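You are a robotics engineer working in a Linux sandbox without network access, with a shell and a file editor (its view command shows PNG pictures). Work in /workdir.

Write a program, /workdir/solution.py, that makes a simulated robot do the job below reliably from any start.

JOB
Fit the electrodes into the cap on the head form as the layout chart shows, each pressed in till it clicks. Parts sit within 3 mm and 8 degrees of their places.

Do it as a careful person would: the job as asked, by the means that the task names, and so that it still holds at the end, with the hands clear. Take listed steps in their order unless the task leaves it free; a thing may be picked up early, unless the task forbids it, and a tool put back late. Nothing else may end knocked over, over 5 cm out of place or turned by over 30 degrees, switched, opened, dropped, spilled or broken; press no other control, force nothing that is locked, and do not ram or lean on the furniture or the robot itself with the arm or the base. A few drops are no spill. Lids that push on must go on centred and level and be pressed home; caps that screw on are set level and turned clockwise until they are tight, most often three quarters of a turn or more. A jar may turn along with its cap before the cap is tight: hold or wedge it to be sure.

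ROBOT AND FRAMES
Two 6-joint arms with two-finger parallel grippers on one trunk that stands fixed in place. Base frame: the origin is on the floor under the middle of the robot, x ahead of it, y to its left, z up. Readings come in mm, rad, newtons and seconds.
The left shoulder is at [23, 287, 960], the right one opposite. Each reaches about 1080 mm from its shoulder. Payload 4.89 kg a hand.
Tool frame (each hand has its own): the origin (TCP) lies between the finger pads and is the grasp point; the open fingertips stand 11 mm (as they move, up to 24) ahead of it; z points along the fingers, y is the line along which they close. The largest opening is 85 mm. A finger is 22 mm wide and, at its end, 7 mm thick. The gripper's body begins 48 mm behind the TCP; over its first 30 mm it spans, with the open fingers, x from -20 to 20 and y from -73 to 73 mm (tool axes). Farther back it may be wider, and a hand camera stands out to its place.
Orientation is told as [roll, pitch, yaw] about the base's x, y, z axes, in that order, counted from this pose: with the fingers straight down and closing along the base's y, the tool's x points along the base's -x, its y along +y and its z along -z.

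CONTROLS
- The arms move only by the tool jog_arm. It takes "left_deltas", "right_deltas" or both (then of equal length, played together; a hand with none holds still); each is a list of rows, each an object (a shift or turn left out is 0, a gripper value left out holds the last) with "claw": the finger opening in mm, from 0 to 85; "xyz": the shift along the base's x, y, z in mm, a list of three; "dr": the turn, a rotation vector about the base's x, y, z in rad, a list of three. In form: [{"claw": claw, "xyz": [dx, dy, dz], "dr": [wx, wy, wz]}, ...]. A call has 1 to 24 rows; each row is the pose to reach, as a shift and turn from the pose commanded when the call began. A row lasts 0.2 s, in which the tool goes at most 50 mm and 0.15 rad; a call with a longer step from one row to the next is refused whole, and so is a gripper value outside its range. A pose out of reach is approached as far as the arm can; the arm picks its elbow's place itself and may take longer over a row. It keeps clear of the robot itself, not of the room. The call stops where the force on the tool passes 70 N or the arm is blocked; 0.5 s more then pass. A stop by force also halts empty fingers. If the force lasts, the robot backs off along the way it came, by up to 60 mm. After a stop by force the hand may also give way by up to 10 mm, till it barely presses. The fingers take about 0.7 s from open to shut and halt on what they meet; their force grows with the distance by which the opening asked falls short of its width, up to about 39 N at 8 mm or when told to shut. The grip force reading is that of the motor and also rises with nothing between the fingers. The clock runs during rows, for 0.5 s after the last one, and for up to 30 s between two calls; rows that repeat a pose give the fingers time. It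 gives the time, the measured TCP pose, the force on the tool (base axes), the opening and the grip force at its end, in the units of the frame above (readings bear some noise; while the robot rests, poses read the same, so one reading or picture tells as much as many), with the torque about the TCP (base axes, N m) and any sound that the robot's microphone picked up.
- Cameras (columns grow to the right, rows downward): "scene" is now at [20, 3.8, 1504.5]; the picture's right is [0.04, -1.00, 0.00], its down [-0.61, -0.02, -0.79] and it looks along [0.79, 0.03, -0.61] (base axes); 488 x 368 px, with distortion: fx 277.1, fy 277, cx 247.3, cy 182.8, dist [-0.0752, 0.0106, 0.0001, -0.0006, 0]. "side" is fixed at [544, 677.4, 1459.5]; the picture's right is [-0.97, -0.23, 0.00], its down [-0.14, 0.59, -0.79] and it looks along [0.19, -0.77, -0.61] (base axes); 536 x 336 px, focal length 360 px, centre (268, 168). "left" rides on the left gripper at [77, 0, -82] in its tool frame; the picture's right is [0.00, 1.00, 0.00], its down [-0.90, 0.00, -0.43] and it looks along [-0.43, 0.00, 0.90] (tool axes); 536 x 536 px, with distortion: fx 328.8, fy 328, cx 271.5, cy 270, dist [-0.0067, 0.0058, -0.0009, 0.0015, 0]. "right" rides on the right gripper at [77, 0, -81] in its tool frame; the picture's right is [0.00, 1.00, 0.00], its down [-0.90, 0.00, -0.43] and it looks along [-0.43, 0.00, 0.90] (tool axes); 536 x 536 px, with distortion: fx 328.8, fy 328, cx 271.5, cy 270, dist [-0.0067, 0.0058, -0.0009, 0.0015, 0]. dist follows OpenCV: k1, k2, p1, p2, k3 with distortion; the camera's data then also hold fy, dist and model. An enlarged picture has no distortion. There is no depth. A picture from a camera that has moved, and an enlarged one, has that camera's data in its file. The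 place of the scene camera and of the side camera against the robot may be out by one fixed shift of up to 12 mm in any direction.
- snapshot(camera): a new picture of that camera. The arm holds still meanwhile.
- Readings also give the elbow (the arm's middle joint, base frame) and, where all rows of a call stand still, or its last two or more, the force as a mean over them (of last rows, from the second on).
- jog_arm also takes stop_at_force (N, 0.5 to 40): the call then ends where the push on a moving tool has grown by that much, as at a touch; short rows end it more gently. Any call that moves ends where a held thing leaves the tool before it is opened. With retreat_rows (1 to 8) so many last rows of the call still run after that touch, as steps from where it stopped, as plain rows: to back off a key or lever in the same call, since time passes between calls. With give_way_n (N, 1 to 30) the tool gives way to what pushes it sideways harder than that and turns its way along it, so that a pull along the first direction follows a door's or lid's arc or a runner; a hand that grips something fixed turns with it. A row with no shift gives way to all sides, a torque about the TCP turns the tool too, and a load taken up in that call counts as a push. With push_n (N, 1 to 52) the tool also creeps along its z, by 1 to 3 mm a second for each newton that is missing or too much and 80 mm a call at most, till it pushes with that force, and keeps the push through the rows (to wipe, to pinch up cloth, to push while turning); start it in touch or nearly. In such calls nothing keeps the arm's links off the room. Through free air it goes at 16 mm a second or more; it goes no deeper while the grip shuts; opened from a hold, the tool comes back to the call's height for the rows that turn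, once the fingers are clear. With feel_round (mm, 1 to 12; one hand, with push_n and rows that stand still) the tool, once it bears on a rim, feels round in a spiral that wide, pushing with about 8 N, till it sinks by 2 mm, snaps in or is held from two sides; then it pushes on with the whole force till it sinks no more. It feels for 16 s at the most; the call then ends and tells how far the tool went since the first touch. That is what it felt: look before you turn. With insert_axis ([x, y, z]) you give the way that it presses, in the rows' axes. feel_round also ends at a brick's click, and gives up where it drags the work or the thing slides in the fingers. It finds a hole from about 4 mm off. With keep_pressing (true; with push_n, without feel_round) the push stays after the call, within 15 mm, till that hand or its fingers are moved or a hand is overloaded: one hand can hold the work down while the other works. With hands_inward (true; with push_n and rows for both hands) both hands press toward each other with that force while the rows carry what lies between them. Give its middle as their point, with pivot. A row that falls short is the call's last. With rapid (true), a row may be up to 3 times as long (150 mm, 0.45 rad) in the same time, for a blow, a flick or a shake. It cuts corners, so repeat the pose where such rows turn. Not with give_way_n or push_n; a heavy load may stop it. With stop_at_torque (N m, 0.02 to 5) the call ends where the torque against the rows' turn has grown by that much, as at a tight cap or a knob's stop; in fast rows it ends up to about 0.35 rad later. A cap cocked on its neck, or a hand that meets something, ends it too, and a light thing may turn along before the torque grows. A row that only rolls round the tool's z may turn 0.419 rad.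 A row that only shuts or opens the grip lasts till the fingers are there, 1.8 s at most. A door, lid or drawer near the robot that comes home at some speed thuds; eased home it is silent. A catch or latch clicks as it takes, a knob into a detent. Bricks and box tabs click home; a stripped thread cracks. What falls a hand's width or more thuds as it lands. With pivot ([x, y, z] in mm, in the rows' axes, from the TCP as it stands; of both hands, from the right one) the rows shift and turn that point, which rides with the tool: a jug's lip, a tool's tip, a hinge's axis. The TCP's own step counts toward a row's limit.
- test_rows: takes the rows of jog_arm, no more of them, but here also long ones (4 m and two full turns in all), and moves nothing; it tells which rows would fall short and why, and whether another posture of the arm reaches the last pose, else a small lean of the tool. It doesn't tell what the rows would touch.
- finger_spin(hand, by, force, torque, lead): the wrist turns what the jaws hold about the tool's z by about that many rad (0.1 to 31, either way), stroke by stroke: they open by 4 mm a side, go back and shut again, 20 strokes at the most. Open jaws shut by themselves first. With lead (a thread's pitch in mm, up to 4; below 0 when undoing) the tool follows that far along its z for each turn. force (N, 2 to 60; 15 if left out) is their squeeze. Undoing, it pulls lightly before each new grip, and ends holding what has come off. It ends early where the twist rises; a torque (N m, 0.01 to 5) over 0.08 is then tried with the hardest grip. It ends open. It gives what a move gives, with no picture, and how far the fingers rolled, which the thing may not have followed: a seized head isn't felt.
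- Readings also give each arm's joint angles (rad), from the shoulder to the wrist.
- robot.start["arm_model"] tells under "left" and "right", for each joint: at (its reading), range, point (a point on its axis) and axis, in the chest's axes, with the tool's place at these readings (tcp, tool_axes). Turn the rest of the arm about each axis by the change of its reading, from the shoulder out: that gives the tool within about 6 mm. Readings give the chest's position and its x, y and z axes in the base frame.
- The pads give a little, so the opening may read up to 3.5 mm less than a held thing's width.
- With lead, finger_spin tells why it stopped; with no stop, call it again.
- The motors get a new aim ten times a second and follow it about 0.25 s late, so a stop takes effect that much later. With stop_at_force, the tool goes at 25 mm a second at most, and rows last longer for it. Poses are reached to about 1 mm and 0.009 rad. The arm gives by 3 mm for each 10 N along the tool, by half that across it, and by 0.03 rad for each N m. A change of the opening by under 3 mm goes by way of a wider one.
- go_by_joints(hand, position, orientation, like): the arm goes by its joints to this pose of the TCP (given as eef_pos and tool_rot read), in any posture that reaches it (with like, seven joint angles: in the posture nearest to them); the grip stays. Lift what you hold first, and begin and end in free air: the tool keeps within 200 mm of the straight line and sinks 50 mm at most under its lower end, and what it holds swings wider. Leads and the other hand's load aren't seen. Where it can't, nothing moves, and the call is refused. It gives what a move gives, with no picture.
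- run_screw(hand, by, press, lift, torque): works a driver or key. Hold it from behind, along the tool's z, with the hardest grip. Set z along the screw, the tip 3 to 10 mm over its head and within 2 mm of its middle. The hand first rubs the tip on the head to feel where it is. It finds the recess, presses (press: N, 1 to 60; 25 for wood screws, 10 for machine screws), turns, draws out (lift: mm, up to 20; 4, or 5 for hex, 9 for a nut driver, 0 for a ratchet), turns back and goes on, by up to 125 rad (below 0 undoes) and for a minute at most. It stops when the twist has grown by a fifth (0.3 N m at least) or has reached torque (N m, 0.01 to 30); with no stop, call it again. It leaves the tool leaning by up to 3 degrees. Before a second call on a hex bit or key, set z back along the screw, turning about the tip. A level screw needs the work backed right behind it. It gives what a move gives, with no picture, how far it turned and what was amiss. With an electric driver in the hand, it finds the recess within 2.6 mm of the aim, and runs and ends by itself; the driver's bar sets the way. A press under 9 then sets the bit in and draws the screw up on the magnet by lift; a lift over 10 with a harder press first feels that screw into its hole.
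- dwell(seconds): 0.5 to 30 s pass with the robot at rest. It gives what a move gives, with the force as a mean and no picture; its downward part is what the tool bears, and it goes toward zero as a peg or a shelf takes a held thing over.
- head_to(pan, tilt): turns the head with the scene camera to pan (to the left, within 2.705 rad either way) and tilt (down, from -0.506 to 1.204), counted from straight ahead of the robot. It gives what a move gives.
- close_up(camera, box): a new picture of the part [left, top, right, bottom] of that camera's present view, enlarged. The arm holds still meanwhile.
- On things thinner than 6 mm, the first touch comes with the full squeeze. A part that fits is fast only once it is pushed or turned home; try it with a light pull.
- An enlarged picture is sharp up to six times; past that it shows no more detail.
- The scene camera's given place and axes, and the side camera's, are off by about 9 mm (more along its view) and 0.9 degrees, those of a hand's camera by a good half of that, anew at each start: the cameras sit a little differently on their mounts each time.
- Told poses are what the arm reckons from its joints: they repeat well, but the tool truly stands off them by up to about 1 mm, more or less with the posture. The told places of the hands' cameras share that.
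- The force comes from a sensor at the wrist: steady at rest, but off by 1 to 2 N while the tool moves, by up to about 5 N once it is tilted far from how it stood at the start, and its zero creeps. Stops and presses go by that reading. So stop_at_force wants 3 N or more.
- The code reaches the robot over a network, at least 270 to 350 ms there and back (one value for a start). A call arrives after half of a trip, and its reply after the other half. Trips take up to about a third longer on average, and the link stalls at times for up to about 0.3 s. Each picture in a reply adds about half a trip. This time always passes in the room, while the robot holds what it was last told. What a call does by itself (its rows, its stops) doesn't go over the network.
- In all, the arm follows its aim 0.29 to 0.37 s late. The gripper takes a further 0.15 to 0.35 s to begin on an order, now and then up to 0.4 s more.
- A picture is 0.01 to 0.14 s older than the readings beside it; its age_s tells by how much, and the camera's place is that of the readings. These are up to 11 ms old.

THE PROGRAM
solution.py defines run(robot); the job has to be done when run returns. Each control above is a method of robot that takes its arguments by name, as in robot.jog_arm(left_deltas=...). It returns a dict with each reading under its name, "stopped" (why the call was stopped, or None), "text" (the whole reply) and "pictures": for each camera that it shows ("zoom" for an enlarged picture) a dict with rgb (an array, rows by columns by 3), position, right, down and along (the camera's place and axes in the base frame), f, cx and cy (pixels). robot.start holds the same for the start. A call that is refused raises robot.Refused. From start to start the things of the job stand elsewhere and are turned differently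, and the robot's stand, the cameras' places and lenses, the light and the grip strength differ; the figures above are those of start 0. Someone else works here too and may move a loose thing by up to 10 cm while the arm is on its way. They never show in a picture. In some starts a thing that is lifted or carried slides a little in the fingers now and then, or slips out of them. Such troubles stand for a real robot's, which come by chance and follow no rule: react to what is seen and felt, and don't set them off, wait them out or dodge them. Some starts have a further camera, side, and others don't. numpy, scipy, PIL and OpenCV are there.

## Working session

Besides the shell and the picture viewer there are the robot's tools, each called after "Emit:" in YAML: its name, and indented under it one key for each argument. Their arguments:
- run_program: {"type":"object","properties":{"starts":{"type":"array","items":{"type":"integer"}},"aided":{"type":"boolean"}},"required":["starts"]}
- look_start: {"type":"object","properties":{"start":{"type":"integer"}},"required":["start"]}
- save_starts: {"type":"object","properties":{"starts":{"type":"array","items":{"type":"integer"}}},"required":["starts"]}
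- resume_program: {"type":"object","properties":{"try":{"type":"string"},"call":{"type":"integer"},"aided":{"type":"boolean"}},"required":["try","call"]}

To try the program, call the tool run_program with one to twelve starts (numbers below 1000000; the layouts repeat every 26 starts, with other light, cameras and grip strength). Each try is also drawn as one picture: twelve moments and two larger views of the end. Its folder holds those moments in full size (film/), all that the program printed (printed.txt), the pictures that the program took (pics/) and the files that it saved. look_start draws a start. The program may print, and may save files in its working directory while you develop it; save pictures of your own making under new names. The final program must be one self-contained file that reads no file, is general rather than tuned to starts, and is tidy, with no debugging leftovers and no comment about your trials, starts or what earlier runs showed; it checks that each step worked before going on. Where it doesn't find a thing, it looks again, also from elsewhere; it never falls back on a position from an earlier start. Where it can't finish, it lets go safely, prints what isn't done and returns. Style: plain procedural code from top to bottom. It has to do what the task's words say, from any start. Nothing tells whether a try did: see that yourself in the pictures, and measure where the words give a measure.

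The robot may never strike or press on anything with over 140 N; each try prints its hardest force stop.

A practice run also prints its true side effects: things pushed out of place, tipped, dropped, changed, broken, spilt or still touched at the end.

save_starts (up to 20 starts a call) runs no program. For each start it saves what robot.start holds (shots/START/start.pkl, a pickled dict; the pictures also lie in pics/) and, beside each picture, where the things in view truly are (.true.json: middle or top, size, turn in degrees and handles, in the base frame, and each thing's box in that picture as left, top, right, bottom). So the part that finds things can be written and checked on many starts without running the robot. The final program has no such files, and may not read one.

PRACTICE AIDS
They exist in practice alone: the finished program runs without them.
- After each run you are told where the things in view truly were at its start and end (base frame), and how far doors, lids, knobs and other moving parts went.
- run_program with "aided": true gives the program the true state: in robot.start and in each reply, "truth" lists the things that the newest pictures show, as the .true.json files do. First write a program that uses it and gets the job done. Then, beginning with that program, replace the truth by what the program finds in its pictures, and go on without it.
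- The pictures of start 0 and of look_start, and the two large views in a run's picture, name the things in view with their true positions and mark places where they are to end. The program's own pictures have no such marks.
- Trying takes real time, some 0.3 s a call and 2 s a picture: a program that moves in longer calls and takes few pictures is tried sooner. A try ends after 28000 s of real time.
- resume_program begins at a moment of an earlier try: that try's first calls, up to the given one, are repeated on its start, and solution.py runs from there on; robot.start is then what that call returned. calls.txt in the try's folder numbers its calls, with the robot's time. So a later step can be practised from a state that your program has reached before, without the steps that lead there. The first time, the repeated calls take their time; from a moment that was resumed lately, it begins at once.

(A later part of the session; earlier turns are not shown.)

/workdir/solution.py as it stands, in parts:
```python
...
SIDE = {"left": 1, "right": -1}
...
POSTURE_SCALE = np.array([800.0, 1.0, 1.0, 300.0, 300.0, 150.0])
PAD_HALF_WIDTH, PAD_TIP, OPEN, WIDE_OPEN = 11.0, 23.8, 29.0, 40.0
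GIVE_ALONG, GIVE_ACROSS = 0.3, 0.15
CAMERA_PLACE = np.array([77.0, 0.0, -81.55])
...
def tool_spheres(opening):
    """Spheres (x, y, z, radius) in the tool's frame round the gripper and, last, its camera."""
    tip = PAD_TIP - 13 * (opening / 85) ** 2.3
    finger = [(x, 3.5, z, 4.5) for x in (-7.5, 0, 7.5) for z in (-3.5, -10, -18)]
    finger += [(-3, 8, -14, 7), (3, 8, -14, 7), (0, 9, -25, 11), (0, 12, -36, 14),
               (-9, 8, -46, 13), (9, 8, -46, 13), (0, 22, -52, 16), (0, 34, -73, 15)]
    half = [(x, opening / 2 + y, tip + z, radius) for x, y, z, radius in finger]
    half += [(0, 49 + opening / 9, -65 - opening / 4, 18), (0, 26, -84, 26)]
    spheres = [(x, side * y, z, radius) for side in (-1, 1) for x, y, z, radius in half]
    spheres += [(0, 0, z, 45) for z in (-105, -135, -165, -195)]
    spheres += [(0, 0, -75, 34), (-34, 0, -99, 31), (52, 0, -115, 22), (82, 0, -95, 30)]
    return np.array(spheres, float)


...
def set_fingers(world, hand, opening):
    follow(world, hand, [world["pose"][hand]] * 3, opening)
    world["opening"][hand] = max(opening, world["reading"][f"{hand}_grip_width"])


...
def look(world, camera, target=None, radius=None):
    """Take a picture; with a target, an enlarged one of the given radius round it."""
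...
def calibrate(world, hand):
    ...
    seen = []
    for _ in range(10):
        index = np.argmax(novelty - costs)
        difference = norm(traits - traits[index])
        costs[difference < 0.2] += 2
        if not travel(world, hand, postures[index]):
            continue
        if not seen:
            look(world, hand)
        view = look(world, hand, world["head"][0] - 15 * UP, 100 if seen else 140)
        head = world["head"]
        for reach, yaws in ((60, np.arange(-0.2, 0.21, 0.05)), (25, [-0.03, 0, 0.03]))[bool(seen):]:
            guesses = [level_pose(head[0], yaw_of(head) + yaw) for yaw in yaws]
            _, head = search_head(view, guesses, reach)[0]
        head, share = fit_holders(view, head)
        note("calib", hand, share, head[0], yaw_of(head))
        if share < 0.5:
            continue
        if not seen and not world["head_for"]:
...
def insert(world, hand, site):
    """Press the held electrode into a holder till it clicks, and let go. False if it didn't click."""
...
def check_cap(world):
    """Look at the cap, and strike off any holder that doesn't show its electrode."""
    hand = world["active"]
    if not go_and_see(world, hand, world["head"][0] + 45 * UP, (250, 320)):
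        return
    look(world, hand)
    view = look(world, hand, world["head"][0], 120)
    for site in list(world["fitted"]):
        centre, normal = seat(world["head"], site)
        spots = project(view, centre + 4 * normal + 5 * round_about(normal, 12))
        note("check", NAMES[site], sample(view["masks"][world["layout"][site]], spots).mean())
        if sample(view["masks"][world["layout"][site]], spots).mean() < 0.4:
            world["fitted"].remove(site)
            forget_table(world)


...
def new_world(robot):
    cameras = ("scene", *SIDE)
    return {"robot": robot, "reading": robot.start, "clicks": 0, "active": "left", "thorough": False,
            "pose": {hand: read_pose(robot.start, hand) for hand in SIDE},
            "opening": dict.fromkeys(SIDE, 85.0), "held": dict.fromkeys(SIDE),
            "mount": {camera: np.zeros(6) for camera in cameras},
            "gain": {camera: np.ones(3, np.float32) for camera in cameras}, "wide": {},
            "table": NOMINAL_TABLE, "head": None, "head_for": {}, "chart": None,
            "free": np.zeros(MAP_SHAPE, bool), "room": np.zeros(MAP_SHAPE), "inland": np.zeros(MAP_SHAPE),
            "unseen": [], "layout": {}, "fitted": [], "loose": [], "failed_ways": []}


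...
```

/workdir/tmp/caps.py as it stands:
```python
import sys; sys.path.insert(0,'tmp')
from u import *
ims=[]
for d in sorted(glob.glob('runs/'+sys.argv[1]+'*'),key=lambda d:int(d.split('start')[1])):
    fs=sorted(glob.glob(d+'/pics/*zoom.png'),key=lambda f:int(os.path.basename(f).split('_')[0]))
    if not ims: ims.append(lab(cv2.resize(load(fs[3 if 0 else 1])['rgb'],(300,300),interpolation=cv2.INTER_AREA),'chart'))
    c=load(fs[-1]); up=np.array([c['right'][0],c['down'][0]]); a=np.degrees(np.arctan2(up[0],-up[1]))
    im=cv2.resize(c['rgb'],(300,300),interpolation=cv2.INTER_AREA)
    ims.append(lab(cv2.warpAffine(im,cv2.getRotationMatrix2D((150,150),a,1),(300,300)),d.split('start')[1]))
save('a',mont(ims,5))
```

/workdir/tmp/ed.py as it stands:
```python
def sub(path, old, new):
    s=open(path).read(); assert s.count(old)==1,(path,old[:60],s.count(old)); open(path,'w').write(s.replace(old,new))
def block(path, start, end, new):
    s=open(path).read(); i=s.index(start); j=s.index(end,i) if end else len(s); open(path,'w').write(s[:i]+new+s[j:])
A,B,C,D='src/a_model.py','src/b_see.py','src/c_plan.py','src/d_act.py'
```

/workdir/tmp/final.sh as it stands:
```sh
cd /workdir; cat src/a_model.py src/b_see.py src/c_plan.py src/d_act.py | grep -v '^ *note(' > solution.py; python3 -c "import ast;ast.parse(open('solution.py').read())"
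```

```bash
cd /workdir && python3 - <<'E'
import sys; sys.path.insert(0,'tmp')
from ed import *
sub(D,'''    look(world, hand)
    view = look(world, hand, world["head"][0], 120)
''','''    set_fingers(world, hand, FULL_OPEN)
    look(world, hand)
    view = look(world, hand, world["head"][0], 120)
    set_fingers(world, hand, OPEN)
''')
sub(D,'"""Look at the cap, and strike off any holder that doesn\'t show its electrode."""','"""Look down on the cap past wide open fingers; strike off any holder that shows no electrode."""')
sub(D,'dict.fromkeys(SIDE, 85.0)','dict.fromkeys(SIDE, FULL_OPEN)')
sub(A,'PAD_HALF_WIDTH, PAD_TIP, OPEN, WIDE_OPEN = 11.0, 23.8, 29.0, 40.0\n','PAD_HALF_WIDTH, PAD_TIP = 11.0, 23.8\nOPEN, WIDE_OPEN, FULL_OPEN = 29.0, 40.0, 85.0\n')
sub(A,'(opening / 85) ** 2.3','(opening / FULL_OPEN) ** 2.3')
E
sh tmp/final.sh; diff tmp/final_026.py solution.py; cp solution.py tmp/final_027.py; rm -rf tmp/src_027; cp -r src tmp/src_027
```

```text
27c27,28
< PAD_HALF_WIDTH, PAD_TIP, OPEN, WIDE_OPEN = 11.0, 23.8, 29.0, 40.0
---
> PAD_HALF_WIDTH, PAD_TIP = 11.0, 23.8
> OPEN, WIDE_OPEN, FULL_OPEN = 29.0, 40.0, 85.0
187c188
<     tip = PAD_TIP - 13 * (opening / 85) ** 2.3
---
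>     tip = PAD_TIP - 13 * (opening / FULL_OPEN) ** 2.3
561a563
>     lines = targets - eyes
563c565,566
<         margin = np.minimum(margin, norm(np.cross(centre - eyes, unit(targets - eyes))) - radius - 3)
---
>         nearest = np.clip(((centre - eyes) * lines).sum(1) / norm(lines) ** 2, 0, 1)
>         margin = np.minimum(margin, norm(eyes + nearest[:, None] * lines - centre) - radius - 3)
1433a1437
>             print(f"The {hand} hand has lost its {held['colour']} electrode; the table is searched again.")
1473c1477
<     """Look at the cap, and strike off any holder that doesn't show its electrode."""
---
>     """Look down on the cap past wide open fingers; strike off any holder that shows no electrode."""
1476a1481
>     set_fingers(world, hand, FULL_OPEN)
1478a1484
>     set_fingers(world, hand, OPEN)
1493c1499
<             "opening": dict.fromkeys(SIDE, 85.0), "held": dict.fromkeys(SIDE),
---
>             "opening": dict.fromkeys(SIDE, FULL_OPEN), "held": dict.fromkeys(SIDE),
```

Emit:
run_program:
  starts: [86,87,88,89,90,91,92,93,94,95,96,97]

```text
start 86: the program ran to its end; ended at 695 s after 327 calls; force stops 0; side effects: none; picture: runs/027_start86/film.png
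truly, at the start (base frame, mm): cap electrode middle [647.0, 193.0, 734.0], turned 178.0 degrees; cap electrode middle [620.0, 308.0, 734.0], turned 109.0 degrees; cap electrode middle [824.0, 411.0, 734.0], turned -31.0 degrees; cap electrode middle [572.0, 258.0, 734.0], turned -17.0 degrees; cap electrode middle [659.0, 19.0, 734.0], turned 46.0 degrees; cap electrode middle [850.0, 182.0, 734.0], turned -170.0 degrees; cap electrode middle [714.0, 163.0, 734.0], turned -71.0 degrees; cap electrode middle [535.0, 513.0, 734.0], turned -126.0 degrees; cap electrode middle [522.0, 447.0, 734.0], turned 179.0 degrees; cap electrode middle [766.0, 381.0, 734.0], turned -98.0 degrees; cap electrode middle [630.0, 385.0, 734.0], turned -180.0 degrees
truly, at the end (base frame, mm): cap electrode middle [650.0, 270.0, 935.0], turned -24.0 degrees; cap electrode middle [685.0, 270.0, 951.0], turned 117.0 degrees; cap electrode middle [725.0, 270.0, 957.0], turned -110.0 degrees; cap electrode middle [760.0, 203.0, 923.0], turned -37.0 degrees; cap electrode middle [690.0, 203.0, 923.0], turned 164.0 degrees; cap electrode middle [725.0, 233.0, 949.0], turned -142.0 degrees; cap electrode middle [725.0, 202.0, 928.0], turned -150.0 degrees; cap electrode middle [725.0, 339.0, 928.0], turned -155.0 degrees; cap electrode middle [760.0, 337.0, 923.0], turned 180.0 degrees; cap electrode middle [690.0, 337.0, 923.0], turned 142.0 degrees; cap electrode middle [725.0, 308.0, 949.0], turned -79.0 degrees
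truly, parts that move: white mailer right inner wall turns from 90 (shut) to 0 (open) degrees: 0 at the start, 0 to 0 on the way, 0 at the end; white mailer right wall top turns from 90 (shut) to 0 (open) degrees: 0 at the start, 0 to 0 on the way, 0 at the end; electrode box catch turns from 0 (shut) to 90 (open) degrees: 0 at the start, 0 to 0 on the way, 0 at the end; electrode box lid turns from 0 (shut) to 105 (open) degrees: -0 at the start, -0 to -0 on the way, -0 at the end; white mailer right front ear turns from 90 (shut) to 0 (open) degrees: -0 at the start, -0 to -0 on the way, -0 at the end; white mailer right outer wall turns from 90 (shut) to 0 (open) degrees: -0 at the start, -0 to -0 on the way, -0 at the end; white mailer right back ear turns from 90 (shut) to 0 (open) degrees: 0 at the start, 0 to 0 on the way, 0 at the end; white mailer front wall turns from 90 (shut) to 0 (open) degrees: 0 at the start, 0 to 0 on the way, 0 at the end
All 11 electrodes are fitted and have clicked.

start 87: the program ran to its end; ended at 1060 s after 460 calls; force stops 0; side effects: none; picture: runs/027_start87/film.png
truly, at the start (base frame, mm): cap electrode middle [622.0, 136.0, 734.0], turned 38.0 degrees; cap electrode middle [664.0, -214.0, 734.0], turned -34.0 degrees; cap electrode middle [664.0, 39.0, 734.0], turned 103.0 degrees; cap electrode middle [812.0, 13.0, 734.0], turned -37.0 degrees; cap electrode middle [750.0, 32.0, 734.0], turned 105.0 degrees; cap electrode middle [902.0, -260.0, 734.0], turned -84.0 degrees; cap electrode middle [919.0, -206.0, 734.0], turned -97.0 degrees; cap electrode middle [917.0, 39.0, 734.0], turned 107.0 degrees; cap electrode middle [624.0, -36.0, 734.0], turned 72.0 degrees; cap electrode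 middle [608.0, 216.0, 734.0], turned -61.0 degrees; cap electrode middle [807.0, 228.0, 734.0], turned -108.0 degrees
truly, at the end (base frame, mm): cap electrode middle [700.0, -80.0, 935.0], turned 2.0 degrees; cap electrode middle [735.0, -80.0, 951.0], turned -5.0 degrees; cap electrode middle [775.0, -80.0, 957.0], turned -80.0 degrees; cap electrode middle [775.0, -117.0, 949.0], turned 12.0 degrees; cap electrode middle [740.0, -147.0, 923.0], turned -43.0 degrees; cap electrode middle [810.0, -147.0, 923.0], turned -156.0 degrees; cap electrode middle [775.0, -149.0, 928.0], turned -112.0 degrees; cap electrode middle [740.0, -13.0, 923.0], turned 179.0 degrees; cap electrode middle [775.0, -11.0, 928.0], turned 143.0 degrees; cap electrode middle [775.0, -43.0, 949.0], turned -144.0 degrees; cap electrode middle [810.0, -13.0, 923.0], turned -78.0 degrees
truly, parts that move: white mailer right inner wall turns from 90 (shut) to 0 (open) degrees: 0 at the start, 0 to 0 on the way, 0 at the end; white mailer right lid wing turns from 90 (shut) to 0 (open) degrees: 0 at the start, 0 to 0 on the way, 0 at the end; white mailer right back ear turns from 90 (shut) to 0 (open) degrees: 0 at the start, 0 to 0 on the way, 0 at the end; white mailer right wall top turns from 90 (shut) to 0 (open) degrees: 0 at the start, 0 to 0 on the way, 0 at the end; white mailer right outer wall turns from 90 (shut) to 0 (open) degrees: -0 at the start, -0 to -0 on the way, -0 at the end; white mailer right front ear turns from 90 (shut) to 0 (open) degrees: -0 at the start, -0 to -0 on the way, -0 at the end; electrode box catch turns from 0 (shut) to 90 (open) degrees: 0 at the start, 0 to 0 on the way, 0 at the end; electrode box lid turns from 0 (shut) to 105 (open) degrees: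 -0 at the start, -0 to -0 on the way, -0 at the end
The right hand has lost its red electrode; the table is searched again.
The left hand has lost its orange electrode; the table is searched again.
All 11 electrodes are fitted and have clicked.

start 88: the program ran to its end; ended at 1396 s after 618 calls; force stops 0; side effects: cap electrode c3 on the floor; picture: runs/027_start88/film.png
truly, at the start (base frame, mm): cap electrode middle [761.0, 58.0, 734.0], turned -68.0 degrees; cap electrode middle [687.0, -292.0, 734.0], turned 180.0 degrees; cap electrode middle [712.0, 3.0, 734.0], turned 0.0 degrees; cap electrode middle [661.0, -17.0, 734.0], turned -161.0 degrees; cap electrode middle [708.0, -197.0, 734.0], turned 20.0 degrees; cap electrode middle [860.0, -39.0, 734.0], turned 159.0 degrees; cap electrode middle [659.0, -74.0, 734.0], turned -84.0 degrees; cap electrode middle [920.0, 149.0, 734.0], turned -77.0 degrees; cap electrode middle [916.0, 204.0, 734.0], turned -179.0 degrees; cap electrode middle [678.0, -159.0, 728.0], turned 134.0 degrees; cap electrode middle [768.0, 108.0, 734.0], turned -61.0 degrees
truly, at the end (base frame, mm): cap electrode middle [721.0, -57.0, 935.0], turned -67.0 degrees; cap electrode middle [746.0, -82.0, 951.0], turned -160.0 degrees; cap electrode middle [774.0, -110.0, 957.0], turned 89.0 degrees; cap electrode middle [752.0, -182.0, 923.0], turned 154.0 degrees; cap electrode middle [669.0, -190.0, 14.0], turned -14.0 degrees; cap electrode middle [726.0, -158.0, 928.0], turned 161.0 degrees; cap electrode middle [748.0, -136.0, 949.0], turned -175.0 degrees; cap electrode middle [823.0, -61.0, 928.0], turned -86.0 degrees; cap electrode middle [847.0, -87.0, 923.0], turned 124.0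 degrees; cap electrode middle [801.0, -83.0, 949.0], turned 161.0 degrees; cap electrode middle [797.0, -37.0, 923.0], turned -21.0 degrees
truly, parts that move: white mailer right inner wall turns from 90 (shut) to 0 (open) degrees: 0 at the start, 0 to 0 on the way, 0 at the end; white mailer right wall top turns from 90 (shut) to 0 (open) degrees: 0 at the start, 0 to 0 on the way, 0 at the end; white mailer right outer wall turns from 90 (shut) to 0 (open) degrees: -0 at the start, -0 to -0 on the way, -0 at the end; white mailer right back ear turns from 90 (shut) to 0 (open) degrees: 0 at the start, 0 to 0 on the way, 0 at the end; white mailer right front ear turns from 90 (shut) to 0 (open) degrees: -0 at the start, -0 to -0 on the way, -0 at the end; electrode box lid turns from 0 (shut) to 105 (open) degrees: -0 at the start, -0 to -0 on the way, -0 at the end; stapler arm turns from 0 (shut) to 9 (open) degrees: -0 at the start, -0 to -0 on the way, -0 at the end; electrode box catch turns from 0 (shut) to 90 (open) degrees: 0 at the start, 0 to 0 on the way, 0 at the end
The left hand has lost its blue electrode; the table is searched again.
The right hand has lost its red electrode; the table is searched again.
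Not done: no red electrode is in FC3.

start 89: the program ran to its end; ended at 863 s after 373 calls; force stops 0; side effects: none; picture: runs/027_start89/film.png
truly, at the start (base frame, mm): cap electrode middle [606.0, -242.0, 734.0], turned 37.0 degrees; cap electrode middle [746.0, 194.0, 734.0], turned -139.0 degrees; cap electrode middle [733.0, -208.0, 734.0], turned -46.0 degrees; cap electrode middle [656.0, -58.0, 734.0], turned 27.0 degrees; cap electrode middle [712.0, -160.0, 734.0], turned 81.0 degrees; cap electrode middle [785.0, -331.0, 734.0], turned 172.0 degrees; cap electrode middle [626.0, -22.0, 734.0], turned -96.0 degrees; cap electrode middle [650.0, -195.0, 734.0], turned -154.0 degrees; cap electrode middle [797.0, 195.0, 734.0], turned -139.0 degrees; cap electrode middle [584.0, -53.0, 734.0], turned -120.0 degrees
truly, at the end (base frame, mm): cap electrode middle [700.0, -80.0, 935.0], turned 150.0 degrees; cap electrode middle [735.0, -80.0, 951.0], turned -112.0 degrees; cap electrode middle [775.0, -80.0, 957.0], turned -76.0 degrees; cap electrode middle [810.0, -147.0, 923.0], turned -171.0 degrees; cap electrode middle [775.0, -149.0, 928.0], turned 20.0 degrees; cap electrode middle [775.0, -117.0, 949.0], turned -78.0 degrees; cap electrode middle [740.0, -147.0, 923.0], turned -78.0 degrees; cap electrode middle [775.0, -43.0, 949.0], turned -34.0 degrees; cap electrode middle [775.0, -11.0, 928.0], turned -81.0 degrees; cap electrode middle [740.0, -13.0, 923.0], turned -123.0 degrees; cap electrode middle [810.0, -13.0, 923.0], turned -140.0 degrees
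truly, parts that move: white mailer right inner wall turns from 90 (shut) to 0 (open) degrees: 0 at the start, 0 to 0 on the way, 0 at the end; white mailer right wall top turns from 90 (shut) to 0 (open) degrees: 0 at the start, 0 to 0 on the way, 0 at the end; white mailer right back ear turns from 90 (shut) to 0 (open) degrees: 0 at the start, 0 to 0 on the way, 0 at the end; white mailer right lid wing turns from 90 (shut) to 0 (open) degrees: 0 at the start, 0 to 0 on the way, 0 at the end; electrode box catch turns from 0 (shut) to 90 (open) degrees: 0 at the start, 0 to 0 on the way, 0 at the end; white mailer right outer wall turns from 90 (shut) to 0 (open) degrees: -0 at the start, -0 to -0 on the way, -0 at the end; white mailer right front ear turns from 90 (shut) to 0 (open) degrees: -0 at the start, -0 to -0 on the way, -0 at the end; electrode box lid turns from 0 (shut) to 105 (open) degrees: -0 at the start, -0 to -0 on the way, -0 at the end
The right hand has lost its orange electrode; the table is searched again.
All 11 electrodes are fitted and have clicked.

start 90: the program ran to its end; ended at 778 s after 347 calls; force stops 0; side effects: none; picture: runs/027_start90/film.png
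truly, at the start (base frame, mm): cap electrode middle [843.0, 120.0, 734.0], turned -49.0 degrees; cap electrode middle [628.0, -276.0, 734.0], turned 41.0 degrees; cap electrode middle [678.0, 113.0, 734.0], turned -83.0 degrees; cap electrode middle [507.0, -33.0, 734.0], turned -11.0 degrees; cap electrode middle [598.0, 30.0, 734.0], turned -91.0 degrees; cap electrode middle [582.0, -312.0, 734.0], turned 162.0 degrees; cap electrode middle [665.0, -258.0, 734.0], turned -42.0 degrees; cap electrode middle [880.0, -54.0, 734.0], turned 39.0 degrees; cap electrode middle [900.0, 130.0, 734.0], turned -24.0 degrees; cap electrode middle [727.0, 142.0, 728.0], turned 43.0 degrees; cap electrode middle [567.0, 2.0, 734.0], turned -59.0 degrees
truly, at the end (base frame, mm): cap electrode middle [651.0, -57.0, 935.0], turned -116.0 degrees; cap electrode middle [675.0, -82.0, 951.0], turned -8.0 degrees; cap electrode middle [704.0, -110.0, 957.0], turned -23.0 degrees; cap electrode middle [681.0, -182.0, 923.0], turned -28.0 degrees; cap electrode middle [677.0, -136.0, 949.0], turned -118.0 degrees; cap electrode middle [631.0, -132.0, 923.0], turned 158.0 degrees; cap electrode middle [655.0, -158.0, 928.0], turned -109.0 degrees; cap electrode middle [726.0, -37.0, 923.0], turned 43.0 degrees; cap electrode middle [752.0, -61.0, 928.0], turned -44.0 degrees; cap electrode middle [730.0, -83.0, 949.0], turned 143.0 degrees; cap electrode middle [776.0, -87.0, 923.0], turned -75.0 degrees
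truly, parts that move: electrode box catch turns from 0 (shut) to 90 (open) degrees: 0 at the start, 0 to 0 on the way, 0 at the end; white mailer right inner wall turns from 90 (shut) to 0 (open) degrees: 0 at the start, 0 to 0 on the way, 0 at the end; white mailer right wall top turns from 90 (shut) to 0 (open) degrees: 0 at the start, 0 to 0 on the way, 0 at the end; white mailer right back ear turns from 90 (shut) to 0 (open) degrees: 0 at the start, 0 to 0 on the way, 0 at the end; white mailer right outer wall turns from 90 (shut) to 0 (open) degrees: -0 at the start, -0 to -0 on the way, -0 at the end; white mailer right lid wing turns from 90 (shut) to 0 (open) degrees: 0 at the start, 0 to 0 on the way, 0 at the end; white mailer right front ear turns from 90 (shut) to 0 (open) degrees: -0 at the start, -0 to -0 on the way, -0 at the end; electrode box lid turns from 0 (shut) to 105 (open) degrees: -0 at the start, -0 to -0 on the way, -0 at the end
All 11 electrodes are fitted and have clicked.

start 91: the program ran to its end; ended at 877 s after 376 calls; force stops 0; side effects: none; picture: runs/027_start91/film.png
truly, at the start (base frame, mm): cap electrode middle [714.0, 51.0, 734.0], turned -144.0 degrees; cap electrode middle [470.0, -157.0, 734.0], turned 42.0 degrees; cap electrode middle [583.0, 313.0, 734.0], turned -168.0 degrees; cap electrode middle [505.0, -123.0, 728.0], turned -126.0 degrees; cap electrode middle [570.0, -109.0, 734.0], turned -158.0 degrees; cap electrode middle [429.0, 90.0, 734.0], turned 155.0 degrees; cap electrode middle [512.0, 216.0, 734.0], turned 167.0 degrees; cap electrode middle [725.0, 247.0, 728.0], turned 134.0 degrees; cap electrode middle [751.0, 274.0, 734.0], turned -171.0 degrees; cap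 electrode middle [540.0, 186.0, 734.0], turned -138.0 degrees; cap electrode middle [490.0, 128.0, 734.0], turned -166.0 degrees
truly, at the end (base frame, mm): cap electrode middle [509.0, 85.0, 935.0], turned 118.0 degrees; cap electrode middle [534.0, 60.0, 951.0], turned 173.0 degrees; cap electrode middle [562.0, 32.0, 957.0], turned -129.0 degrees; cap electrode middle [536.0, 5.0, 949.0], turned -43.0 degrees; cap electrode middle [490.0, 9.0, 923.0], turned -106.0 degrees; cap electrode middle [514.0, -17.0, 928.0], turned 45.0 degrees; cap electrode middle [540.0, -41.0, 923.0], turned 137.0 degrees; cap electrode middle [589.0, 58.0, 949.0], turned -33.0 degrees; cap electrode middle [611.0, 80.0, 928.0], turned 145.0 degrees; cap electrode middle [635.0, 54.0, 923.0], turned -89.0 degrees; cap electrode middle [585.0, 104.0, 923.0], turned -12.0 degrees
truly, parts that move: white mailer right inner wall turns from 90 (shut) to 0 (open) degrees: 0 at the start, 0 to 0 on the way, 0 at the end; white mailer right wall top turns from 90 (shut) to 0 (open) degrees: 0 at the start, 0 to 0 on the way, 0 at the end; white mailer right back ear turns from 90 (shut) to 0 (open) degrees: 0 at the start, 0 to 0 on the way, 0 at the end; white mailer right outer wall turns from 90 (shut) to 0 (open) degrees: -0 at the start, -0 to -0 on the way, -0 at the end; electrode box catch turns from 0 (shut) to 90 (open) degrees: 0 at the start, 0 to 0 on the way, 0 at the end; white mailer right lid wing turns from 90 (shut) to 0 (open) degrees: 0 at the start, 0 to 0 on the way, 0 at the end; white mailer right front ear turns from 90 (shut) to 0 (open) degrees: -0 at the start, -0 to -0 on the way, -0 at the end; electrode box lid turns from 0 (shut) to 105 (open) degrees: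 -0 at the start, -0 to -0 on the way, -0 at the end
All 11 electrodes are fitted and have clicked.

start 92: the program ran to its end; ended at 690 s after 316 calls; force stops 0; side effects: none; picture: runs/027_start92/film.png
truly, at the start (base frame, mm): cap electrode middle [607.0, 89.0, 734.0], turned 12.0 degrees; cap electrode middle [923.0, -243.0, 734.0], turned 148.0 degrees; cap electrode middle [863.0, 161.0, 734.0], turned -105.0 degrees; cap electrode middle [640.0, 38.0, 734.0], turned -174.0 degrees; cap electrode middle [625.0, -228.0, 734.0], turned -113.0 degrees; cap electrode middle [614.0, -30.0, 734.0], turned -131.0 degrees; cap electrode middle [630.0, -179.0, 734.0], turned -178.0 degrees; cap electrode middle [624.0, -120.0, 734.0], turned 170.0 degrees; cap electrode middle [753.0, 196.0, 734.0], turned -154.0 degrees; cap electrode middle [596.0, 192.0, 734.0], turned 33.0 degrees; cap electrode middle [697.0, 22.0, 734.0], turned -138.0 degrees
truly, at the end (base frame, mm): cap electrode middle [700.0, -80.0, 935.0], turned -10.0 degrees; cap electrode middle [735.0, -80.0, 951.0], turned 146.0 degrees; cap electrode middle [775.0, -80.0, 957.0], turned -166.0 degrees; cap electrode middle [775.0, -117.0, 949.0], turned -136.0 degrees; cap electrode middle [775.0, -149.0, 928.0], turned -108.0 degrees; cap electrode middle [740.0, -147.0, 923.0], turned -143.0 degrees; cap electrode middle [810.0, -147.0, 923.0], turned 72.0 degrees; cap electrode middle [810.0, -13.0, 923.0], turned -152.0 degrees; cap electrode middle [775.0, -11.0, 928.0], turned -135.0 degrees; cap electrode middle [775.0, -43.0, 949.0], turned -45.0 degrees; cap electrode middle [740.0, -13.0, 923.0], turned -95.0 degrees
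truly, parts that move: white mailer right inner wall turns from 90 (shut) to 0 (open) degrees: 0 at the start, 0 to 0 on the way, 0 at the end; white mailer right wall top turns from 90 (shut) to 0 (open) degrees: 0 at the start, 0 to 0 on the way, 0 at the end; white mailer right back ear turns from 90 (shut) to 0 (open) degrees: 0 at the start, 0 to 0 on the way, 0 at the end; white mailer right outer wall turns from 90 (shut) to 0 (open) degrees: -0 at the start, -0 to -0 on the way, -0 at the end; electrode box catch turns from 0 (shut) to 90 (open) degrees: 0 at the start, 0 to 0 on the way, 0 at the end; electrode box lid turns from 0 (shut) to 105 (open) degrees: -0 at the start, -0 to -0 on the way, -0 at the end; white mailer right front ear turns from 90 (shut) to 0 (open) degrees: -0 at the start, -0 to -0 on the way, -0 at the end; white mailer right lid wing turns from 90 (shut) to 0 (open) degrees: 0 at the start, 0 to 0 on the way, 0 at the end
All 11 electrodes are fitted and have clicked.

start 93: the program ran to its end; ended at 1098 s after 496 calls; force stops 0; side effects: cap electrode cz on the floor; picture: runs/027_start93/film.png
truly, at the start (base frame, mm): cap electrode middle [866.0, 114.0, 734.0], turned 165.0 degrees; cap electrode middle [608.0, -123.0, 734.0], turned 159.0 degrees; cap electrode middle [860.0, -45.0, 734.0], turned 110.0 degrees; cap electrode middle [770.0, 36.0, 734.0], turned -4.0 degrees; cap electrode middle [728.0, -161.0, 734.0], turned 40.0 degrees; cap electrode middle [925.0, -264.0, 734.0], turned 142.0 degrees; cap electrode middle [826.0, -315.0, 734.0], turned 136.0 degrees; cap electrode middle [697.0, -62.0, 734.0], turned -37.0 degrees; cap electrode middle [755.0, -82.0, 734.0], turned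 -16.0 degrees; cap electrode middle [912.0, -104.0, 734.0], turned 94.0 degrees; cap electrode middle [919.0, 103.0, 734.0], turned -125.0 degrees
truly, at the end (base frame, mm): cap electrode middle [792.0, -128.0, 935.0], turned 140.0 degrees; cap electrode middle [817.0, -152.0, 951.0], turned 118.0 degrees; cap electrode middle [106.0, 348.0, 9.0], turned -110.0 degrees; cap electrode middle [822.0, -253.0, 923.0], turned -10.0 degrees; cap electrode middle [796.0, -229.0, 928.0], turned -27.0 degrees; cap electrode middle [772.0, -203.0, 923.0], turned -178.0 degrees; cap electrode middle [819.0, -207.0, 949.0], turned 101.0 degrees; cap electrode middle [893.0, -132.0, 928.0], turned 54.0 degrees; cap electrode middle [917.0, -158.0, 923.0], turned 85.0 degrees; cap electrode middle [867.0, -108.0, 923.0], turned 161.0 degrees; cap electrode middle [871.0, -154.0, 949.0], turned 175.0 degrees
truly, parts that move: electrode box catch turns from 0 (shut) to 90 (open) degrees: 0 at the start, 0 to 0 on the way, 0 at the end; white mailer right inner wall turns from 90 (shut) to 0 (open) degrees: 0 at the start, 0 to 0 on the way, 0 at the end; white mailer right front ear turns from 90 (shut) to 0 (open) degrees: -0 at the start, -0 to -0 on the way, -0 at the end; white mailer right outer wall turns from 90 (shut) to 0 (open) degrees: -0 at the start, -0 to -0 on the way, -0 at the end; white mailer right back ear turns from 90 (shut) to 0 (open) degrees: 0 at the start, 0 to 0 on the way, 0 at the end; white mailer right lid wing turns from 90 (shut) to 0 (open) degrees: 0 at the start, 0 to 0 on the way, 0 at the end; white mailer front wall turns from 90 (shut) to 0 (open) degrees: 0 at the start, 0 to 0 on the way, 0 at the end; white mailer right wall top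 turns from 90 (shut) to 0 (open) degrees: 0 at the start, 0 to 0 on the way, 0 at the end
The left hand has lost its green electrode; the table is searched again.
Not done: no green electrode is in Cz.

start 94: the program ran to its end; ended at 761 s after 351 calls; force stops 0; side effects: none; picture: runs/027_start94/film.png
truly, at the start (base frame, mm): cap electrode middle [785.0, 296.0, 734.0], turned 78.0 degrees; cap electrode middle [639.0, -108.0, 734.0], turned -146.0 degrees; cap electrode middle [889.0, 117.0, 734.0], turned 92.0 degrees; cap electrode middle [910.0, -182.0, 734.0], turned -167.0 degrees; cap electrode middle [909.0, -141.0, 734.0], turned -43.0 degrees; cap electrode middle [640.0, 74.0, 734.0], turned -52.0 degrees; cap electrode middle [715.0, 83.0, 734.0], turned -73.0 degrees; cap electrode middle [683.0, 16.0, 734.0], turned 166.0 degrees; cap electrode middle [745.0, 256.0, 734.0], turned -29.0 degrees; cap electrode middle [840.0, -114.0, 734.0], turned 175.0 degrees; cap electrode middle [628.0, 186.0, 734.0], turned 117.0 degrees
truly, at the end (base frame, mm): cap electrode middle [750.0, -30.0, 935.0], turned 72.0 degrees; cap electrode middle [785.0, -30.0, 951.0], turned -125.0 degrees; cap electrode middle [825.0, -30.0, 957.0], turned 71.0 degrees; cap electrode middle [825.0, -99.0, 928.0], turned -28.0 degrees; cap electrode middle [790.0, -97.0, 923.0], turned -155.0 degrees; cap electrode middle [860.0, -97.0, 923.0], turned -132.0 degrees; cap electrode middle [825.0, -67.0, 949.0], turned -82.0 degrees; cap electrode middle [825.0, 7.0, 949.0], turned -104.0 degrees; cap electrode middle [825.0, 39.0, 928.0], turned -29.0 degrees; cap electrode middle [790.0, 37.0, 923.0], turned 104.0 degrees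; cap electrode middle [860.0, 37.0, 923.0], turned 165.0 degrees
truly, parts that move: white mailer right inner wall turns from 90 (shut) to 0 (open) degrees: 0 at the start, 0 to 0 on the way, 0 at the end; white mailer right wall top turns from 90 (shut) to 0 (open) degrees: 0 at the start, 0 to 0 on the way, 0 at the end; white mailer right back ear turns from 90 (shut) to 0 (open) degrees: 0 at the start, 0 to 0 on the way, 0 at the end; white mailer right outer wall turns from 90 (shut) to 0 (open) degrees: -0 at the start, -0 to -0 on the way, -0 at the end; white mailer right lid wing turns from 90 (shut) to 0 (open) degrees: 0 at the start, 0 to 0 on the way, 0 at the end; electrode box catch turns from 0 (shut) to 90 (open) degrees: 0 at the start, 0 to 0 on the way, 0 at the end; electrode box lid turns from 0 (shut) to 105 (open) degrees: -0 at the start, -0 to -0 on the way, -0 at the end; white mailer right front ear turns from 90 (shut) to 0 (open) degrees: -0 at the start, -0 to -0 on the way, -0 at the end
All 11 electrodes are fitted and have clicked.

start 95: the program ran to its end; ended at 1211 s after 557 calls; force stops 0; side effects: none; picture: runs/027_start95/film.png
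truly, at the start (base frame, mm): cap electrode middle [531.0, 401.0, 734.0], turned -66.0 degrees; cap electrode middle [1029.0, 192.0, 734.0], turned 99.0 degrees; cap electrode middle [741.0, 362.0, 734.0], turned -108.0 degrees; cap electrode middle [820.0, 50.0, 734.0], turned 150.0 degrees; cap electrode middle [952.0, 346.0, 734.0], turned -84.0 degrees; cap electrode middle [945.0, 223.0, 734.0], turned -63.0 degrees; cap electrode middle [805.0, 139.0, 734.0], turned -114.0 degrees; cap electrode middle [760.0, 448.0, 734.0], turned 152.0 degrees; cap electrode middle [569.0, 254.0, 734.0], turned -6.0 degrees; cap electrode middle [853.0, 385.0, 734.0], turned 5.0 degrees; cap electrode middle [616.0, 462.0, 734.0], turned 19.0 degrees
truly, at the end (base frame, mm): cap electrode middle [764.0, 226.0, 935.0], turned -51.0 degrees; cap electrode middle [1029.0, 192.0, 734.0], turned 99.0 degrees; cap electrode middle [817.0, 279.0, 957.0], turned -108.0 degrees; cap electrode middle [889.0, 257.0, 923.0], turned 69.0 degrees; cap electrode middle [839.0, 207.0, 923.0], turned 129.0 degrees; cap electrode middle [865.0, 231.0, 928.0], turned -42.0 degrees; cap electrode middle [843.0, 253.0, 949.0], turned -170.0 degrees; cap electrode middle [790.0, 306.0, 949.0], turned 90.0 degrees; cap electrode middle [768.0, 328.0, 928.0], turned 40.0 degrees
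truly, parts that move: white mailer right lid wing turns from 90 (shut) to 0 (open) degrees: 0 at the start, 0 to 0 on the way, 0 at the end; white mailer right back ear turns from 90 (shut) to 0 (open) degrees: 0 at the start, 0 to 0 on the way, 0 at the end; white mailer right inner wall turns from 90 (shut) to 0 (open) degrees: 0 at the start, 0 to 0 on the way, 0 at the end; white mailer right wall top turns from 90 (shut) to 0 (open) degrees: 0 at the start, 0 to 0 on the way, 0 at the end; white mailer right outer wall turns from 90 (shut) to 0 (open) degrees: -0 at the start, -0 to -0 on the way, -0 at the end; white mailer lid turns from 90 (shut) to 0 (open) degrees: -0 at the start, -0 to -0 on the way, -0 at the end; white mailer right front ear turns from 90 (shut) to 0 (open) degrees: -0 at the start, -0 to -0 on the way, -0 at the end; electrode box lid turns from 0 (shut) to 105 (open) degrees: -0 at the start, -0 to -0 on the way, -0 at the end
The left hand has lost its blue electrode; the table is searched again.
Not done: no yellow electrode is in FCz.

start 96: the program ran to its end; ended at 765 s after 336 calls; force stops 0; side effects: none; picture: runs/027_start96/film.png
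truly, at the start (base frame, mm): cap electrode middle [986.0, 129.0, 734.0], turned -146.0 degrees; cap electrode middle [720.0, -379.0, 734.0], turned 49.0 degrees; cap electrode middle [885.0, 125.0, 734.0], turned 23.0 degrees; cap electrode middle [800.0, 150.0, 734.0], turned 108.0 degrees; cap electrode middle [579.0, -65.0, 734.0], turned -57.0 degrees; cap electrode middle [683.0, -291.0, 734.0], turned 101.0 degrees; cap electrode middle [841.0, -234.0, 734.0], turned 161.0 degrees; cap electrode middle [731.0, -192.0, 734.0], turned -3.0 degrees; cap electrode middle [670.0, -119.0, 734.0], turned 149.0 degrees; cap electrode middle [882.0, -28.0, 734.0], turned -15.0 degrees; cap electrode middle [645.0, -78.0, 734.0], turned -170.0 degrees
truly, at the end (base frame, mm): cap electrode middle [721.0, -57.0, 935.0], turned 48.0 degrees; cap electrode middle [746.0, -82.0, 951.0], turned -21.0 degrees; cap electrode middle [774.0, -110.0, 957.0], turned -57.0 degrees; cap electrode middle [702.0, -132.0, 923.0], turned 96.0 degrees; cap electrode middle [752.0, -182.0, 923.0], turned -64.0 degrees; cap electrode middle [748.0, -136.0, 949.0], turned -178.0 degrees; cap electrode middle [726.0, -158.0, 928.0], turned 13.0 degrees; cap electrode middle [801.0, -83.0, 949.0], turned -41.0 degrees; cap electrode middle [823.0, -61.0, 928.0], turned 89.0 degrees; cap electrode middle [797.0, -37.0, 923.0], turned 38.0 degrees; cap electrode middle [847.0, -87.0, 923.0], turned 139.0 degrees
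truly, parts that move: electrode box catch turns from 0 (shut) to 90 (open) degrees: 0 at the start, 0 to 0 on the way, 0 at the end; white mailer right inner wall turns from 90 (shut) to 0 (open) degrees: 0 at the start, 0 to 0 on the way, 0 at the end; electrode box lid turns from 0 (shut) to 105 (open) degrees: -0 at the start, -0 to -0 on the way, -0 at the end; white mailer right back ear turns from 90 (shut) to 0 (open) degrees: 0 at the start, 0 to 0 on the way, 0 at the end; white mailer right outer wall turns from 90 (shut) to 0 (open) degrees: -0 at the start, -0 to -0 on the way, -0 at the end; white mailer right lid wing turns from 90 (shut) to 0 (open) degrees: 0 at the start, 0 to 0 on the way, 0 at the end; white mailer right front ear turns from 90 (shut) to 0 (open) degrees: -0 at the start, -0 to -0 on the way, -0 at the end; white mailer right wall top turns from 90 (shut) to 0 (open) degrees: 0 at the start, 0 to 0 on the way, 0 at the end
All 11 electrodes are fitted and have clicked.

start 97: the program ran to its end; ended at 873 s after 391 calls; force stops 0; side effects: none; picture: runs/027_start97/film.png
truly, at the start (base frame, mm): cap electrode middle [835.0, 117.0, 734.0], turned -162.0 degrees; cap electrode middle [658.0, -49.0, 734.0], turned -51.0 degrees; cap electrode middle [647.0, 95.0, 734.0], turned -136.0 degrees; cap electrode middle [763.0, -195.0, 734.0], turned -2.0 degrees; cap electrode middle [640.0, -147.0, 734.0], turned 128.0 degrees; cap electrode middle [858.0, -280.0, 734.0], turned 47.0 degrees; cap electrode middle [618.0, -16.0, 734.0], turned -121.0 degrees; cap electrode middle [750.0, 235.0, 734.0], turned 5.0 degrees; cap electrode middle [595.0, -149.0, 734.0], turned 103.0 degrees; cap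 electrode middle [611.0, -93.0, 734.0], turned -104.0 degrees; cap electrode middle [896.0, -231.0, 734.0], turned 135.0 degrees
truly, at the end (base frame, mm): cap electrode middle [700.0, -80.0, 935.0], turned -171.0 degrees; cap electrode middle [735.0, -80.0, 951.0], turned 0.0 degrees; cap electrode middle [775.0, -80.0, 957.0], turned 174.0 degrees; cap electrode middle [775.0, -149.0, 928.0], turned -92.0 degrees; cap electrode middle [775.0, -117.0, 949.0], turned 56.0 degrees; cap electrode middle [740.0, -147.0, 923.0], turned -77.0 degrees; cap electrode middle [810.0, -147.0, 923.0], turned -147.0 degrees; cap electrode middle [810.0, -13.0, 923.0], turned -2.0 degrees; cap electrode middle [775.0, -11.0, 928.0], turned 134.0 degrees; cap electrode middle [775.0, -43.0, 949.0], turned -165.0 degrees; cap electrode middle [740.0, -13.0, 923.0], turned 167.0 degrees
truly, parts that move: white mailer right inner wall turns from 90 (shut) to 0 (open) degrees: 0 at the start, 0 to 0 on the way, 0 at the end; white mailer right wall top turns from 90 (shut) to 0 (open) degrees: 0 at the start, 0 to 0 on the way, 0 at the end; white mailer right back ear turns from 90 (shut) to 0 (open) degrees: 0 at the start, 0 to 0 on the way, 0 at the end; white mailer right outer wall turns from 90 (shut) to 0 (open) degrees: -0 at the start, -0 to -0 on the way, -0 at the end; electrode box catch turns from 0 (shut) to 90 (open) degrees: 0 at the start, 0 to 0 on the way, 0 at the end; white mailer right front ear turns from 90 (shut) to 0 (open) degrees: -0 at the start, -0 to -0 on the way, -0 at the end; white mailer right lid wing turns from 90 (shut) to 0 (open) degrees: 0 at the start, 0 to 0 on the way, 0 at the end; electrode box lid turns from 0 (shut) to 105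 (open) degrees: -0 at the start, -0 to -0 on the way, -0 at the end
All 11 electrodes are fitted and have clicked.
```

```bash
cd /workdir; cmp solution.py tmp/final_027.py && echo same; cat > tmp/t26.py <<'E'
import glob,os,sys,json
import numpy as np
for d in sys.argv[1:]:
    L=[l.split() for l in open(f'runs/{d}/calls.txt')]
    pics=sorted((int(os.path.basename(f).split('_')[0]),f) for f in glob.glob(f'runs/{d}/pics/*.png')); pics=[p for p in pics if p[0]>0]
    seq=[];k=0
    for l in L:
        if l[3] in('snapshot','close_up'): seq.append((int(l[0]),l[3][0],pics[k][0])); k+=1
    first=[i for i,s in enumerate(seq) if s[0]>60 and s[1]=='s' and i>1 and seq[i-1][1]=='c' and i+1<len(seq) and seq[i+1][1]=='s' and seq[i-2][1]=='c']
    for i in first:
        a,b=seq[i-1][0],seq[i][0]
        print(d,'last close-up call',a,'pic',seq[i-1][2],'| then',[(int(L[j][0]),round(float(L[j][1])-float(L[j-1][1]),1)) for j in range(a,b)])
E
python3 tmp/t26.py 027_start87 027_start88 027_start89 027_start93 027_start95; python3 tmp/caps.py 027
```

```text
same
027_start87 last close-up call 145 pic 177 | then [(146, 3.4), (147, 2.7), (148, 2.1), (149, 2.0), (150, 3.7), (151, 2.3), (152, 2.5), (153, 0.5)]
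027_start87 last close-up call 328 pic 375 | then [(329, 3.4), (330, 2.5), (331, 2.0), (332, 2.0), (333, 2.4), (334, 2.2), (335, 4.7), (336, 4.4), (337, 0.4)]
027_start88 last close-up call 74 pic 98 | then [(75, 0.7)]
027_start88 last close-up call 159 pic 194 | then [(160, 3.6), (161, 2.4), (162, 2.1), (163, 1.9), (164, 1.9), (165, 4.3), (166, 4.2), (167, 0.3)]
027_start88 last close-up call 364 pic 414 | then [(365, 3.5), (366, 2.5), (367, 1.9), (368, 1.9), (369, 5.1), (370, 1.8), (371, 2.3), (372, 0.3)]
027_start88 last close-up call 526 pic 582 | then [(527, 2.8), (528, 1.3), (529, 1.3), (530, 1.3), (531, 1.3), (532, 1.3), (533, 1.3), (534, 1.3), (535, 1.3), (536, 1.2), (537, 2.3), (538, 1.9), (539, 4.5), (540, 4.2), (541, 0.3)]
027_start89 last close-up call 304 pic 349 | then [(305, 3.4), (306, 2.6), (307, 2.2), (308, 2.0), (309, 2.9), (310, 2.2), (311, 2.8), (312, 0.4)]
027_start93 last close-up call 66 pic 87 | then [(67, 0.7)]
027_start93 last close-up call 196 pic 233 | then [(197, 3.2), (198, 2.5), (199, 2.2), (200, 1.9), (201, 2.9), (202, 2.1), (203, 4.8), (204, 1.4), (205, 4.3), (206, 0.2)]
027_start93 last close-up call 412 pic 461 | then [(413, 2.9), (414, 1.2), (415, 1.3), (416, 1.2), (417, 1.3), (418, 1.2), (419, 1.3), (420, 1.3), (421, 1.2), (422, 2.3), (423, 1.9), (424, 2.9), (425, 0.3)]
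027_start95 last close-up call 245 pic 284 | then [(246, 3.3), (247, 2.5), (248, 1.9), (249, 1.9), (250, 2.4), (251, 1.8), (252, 5.1), (253, 0.3)]
027_start95 last close-up call 414 pic 462 | then [(415, 4.1), (416, 0.3)]
027_start95 last close-up call 489 pic 541 | then [(490, 2.6), (491, 0.3)]
```

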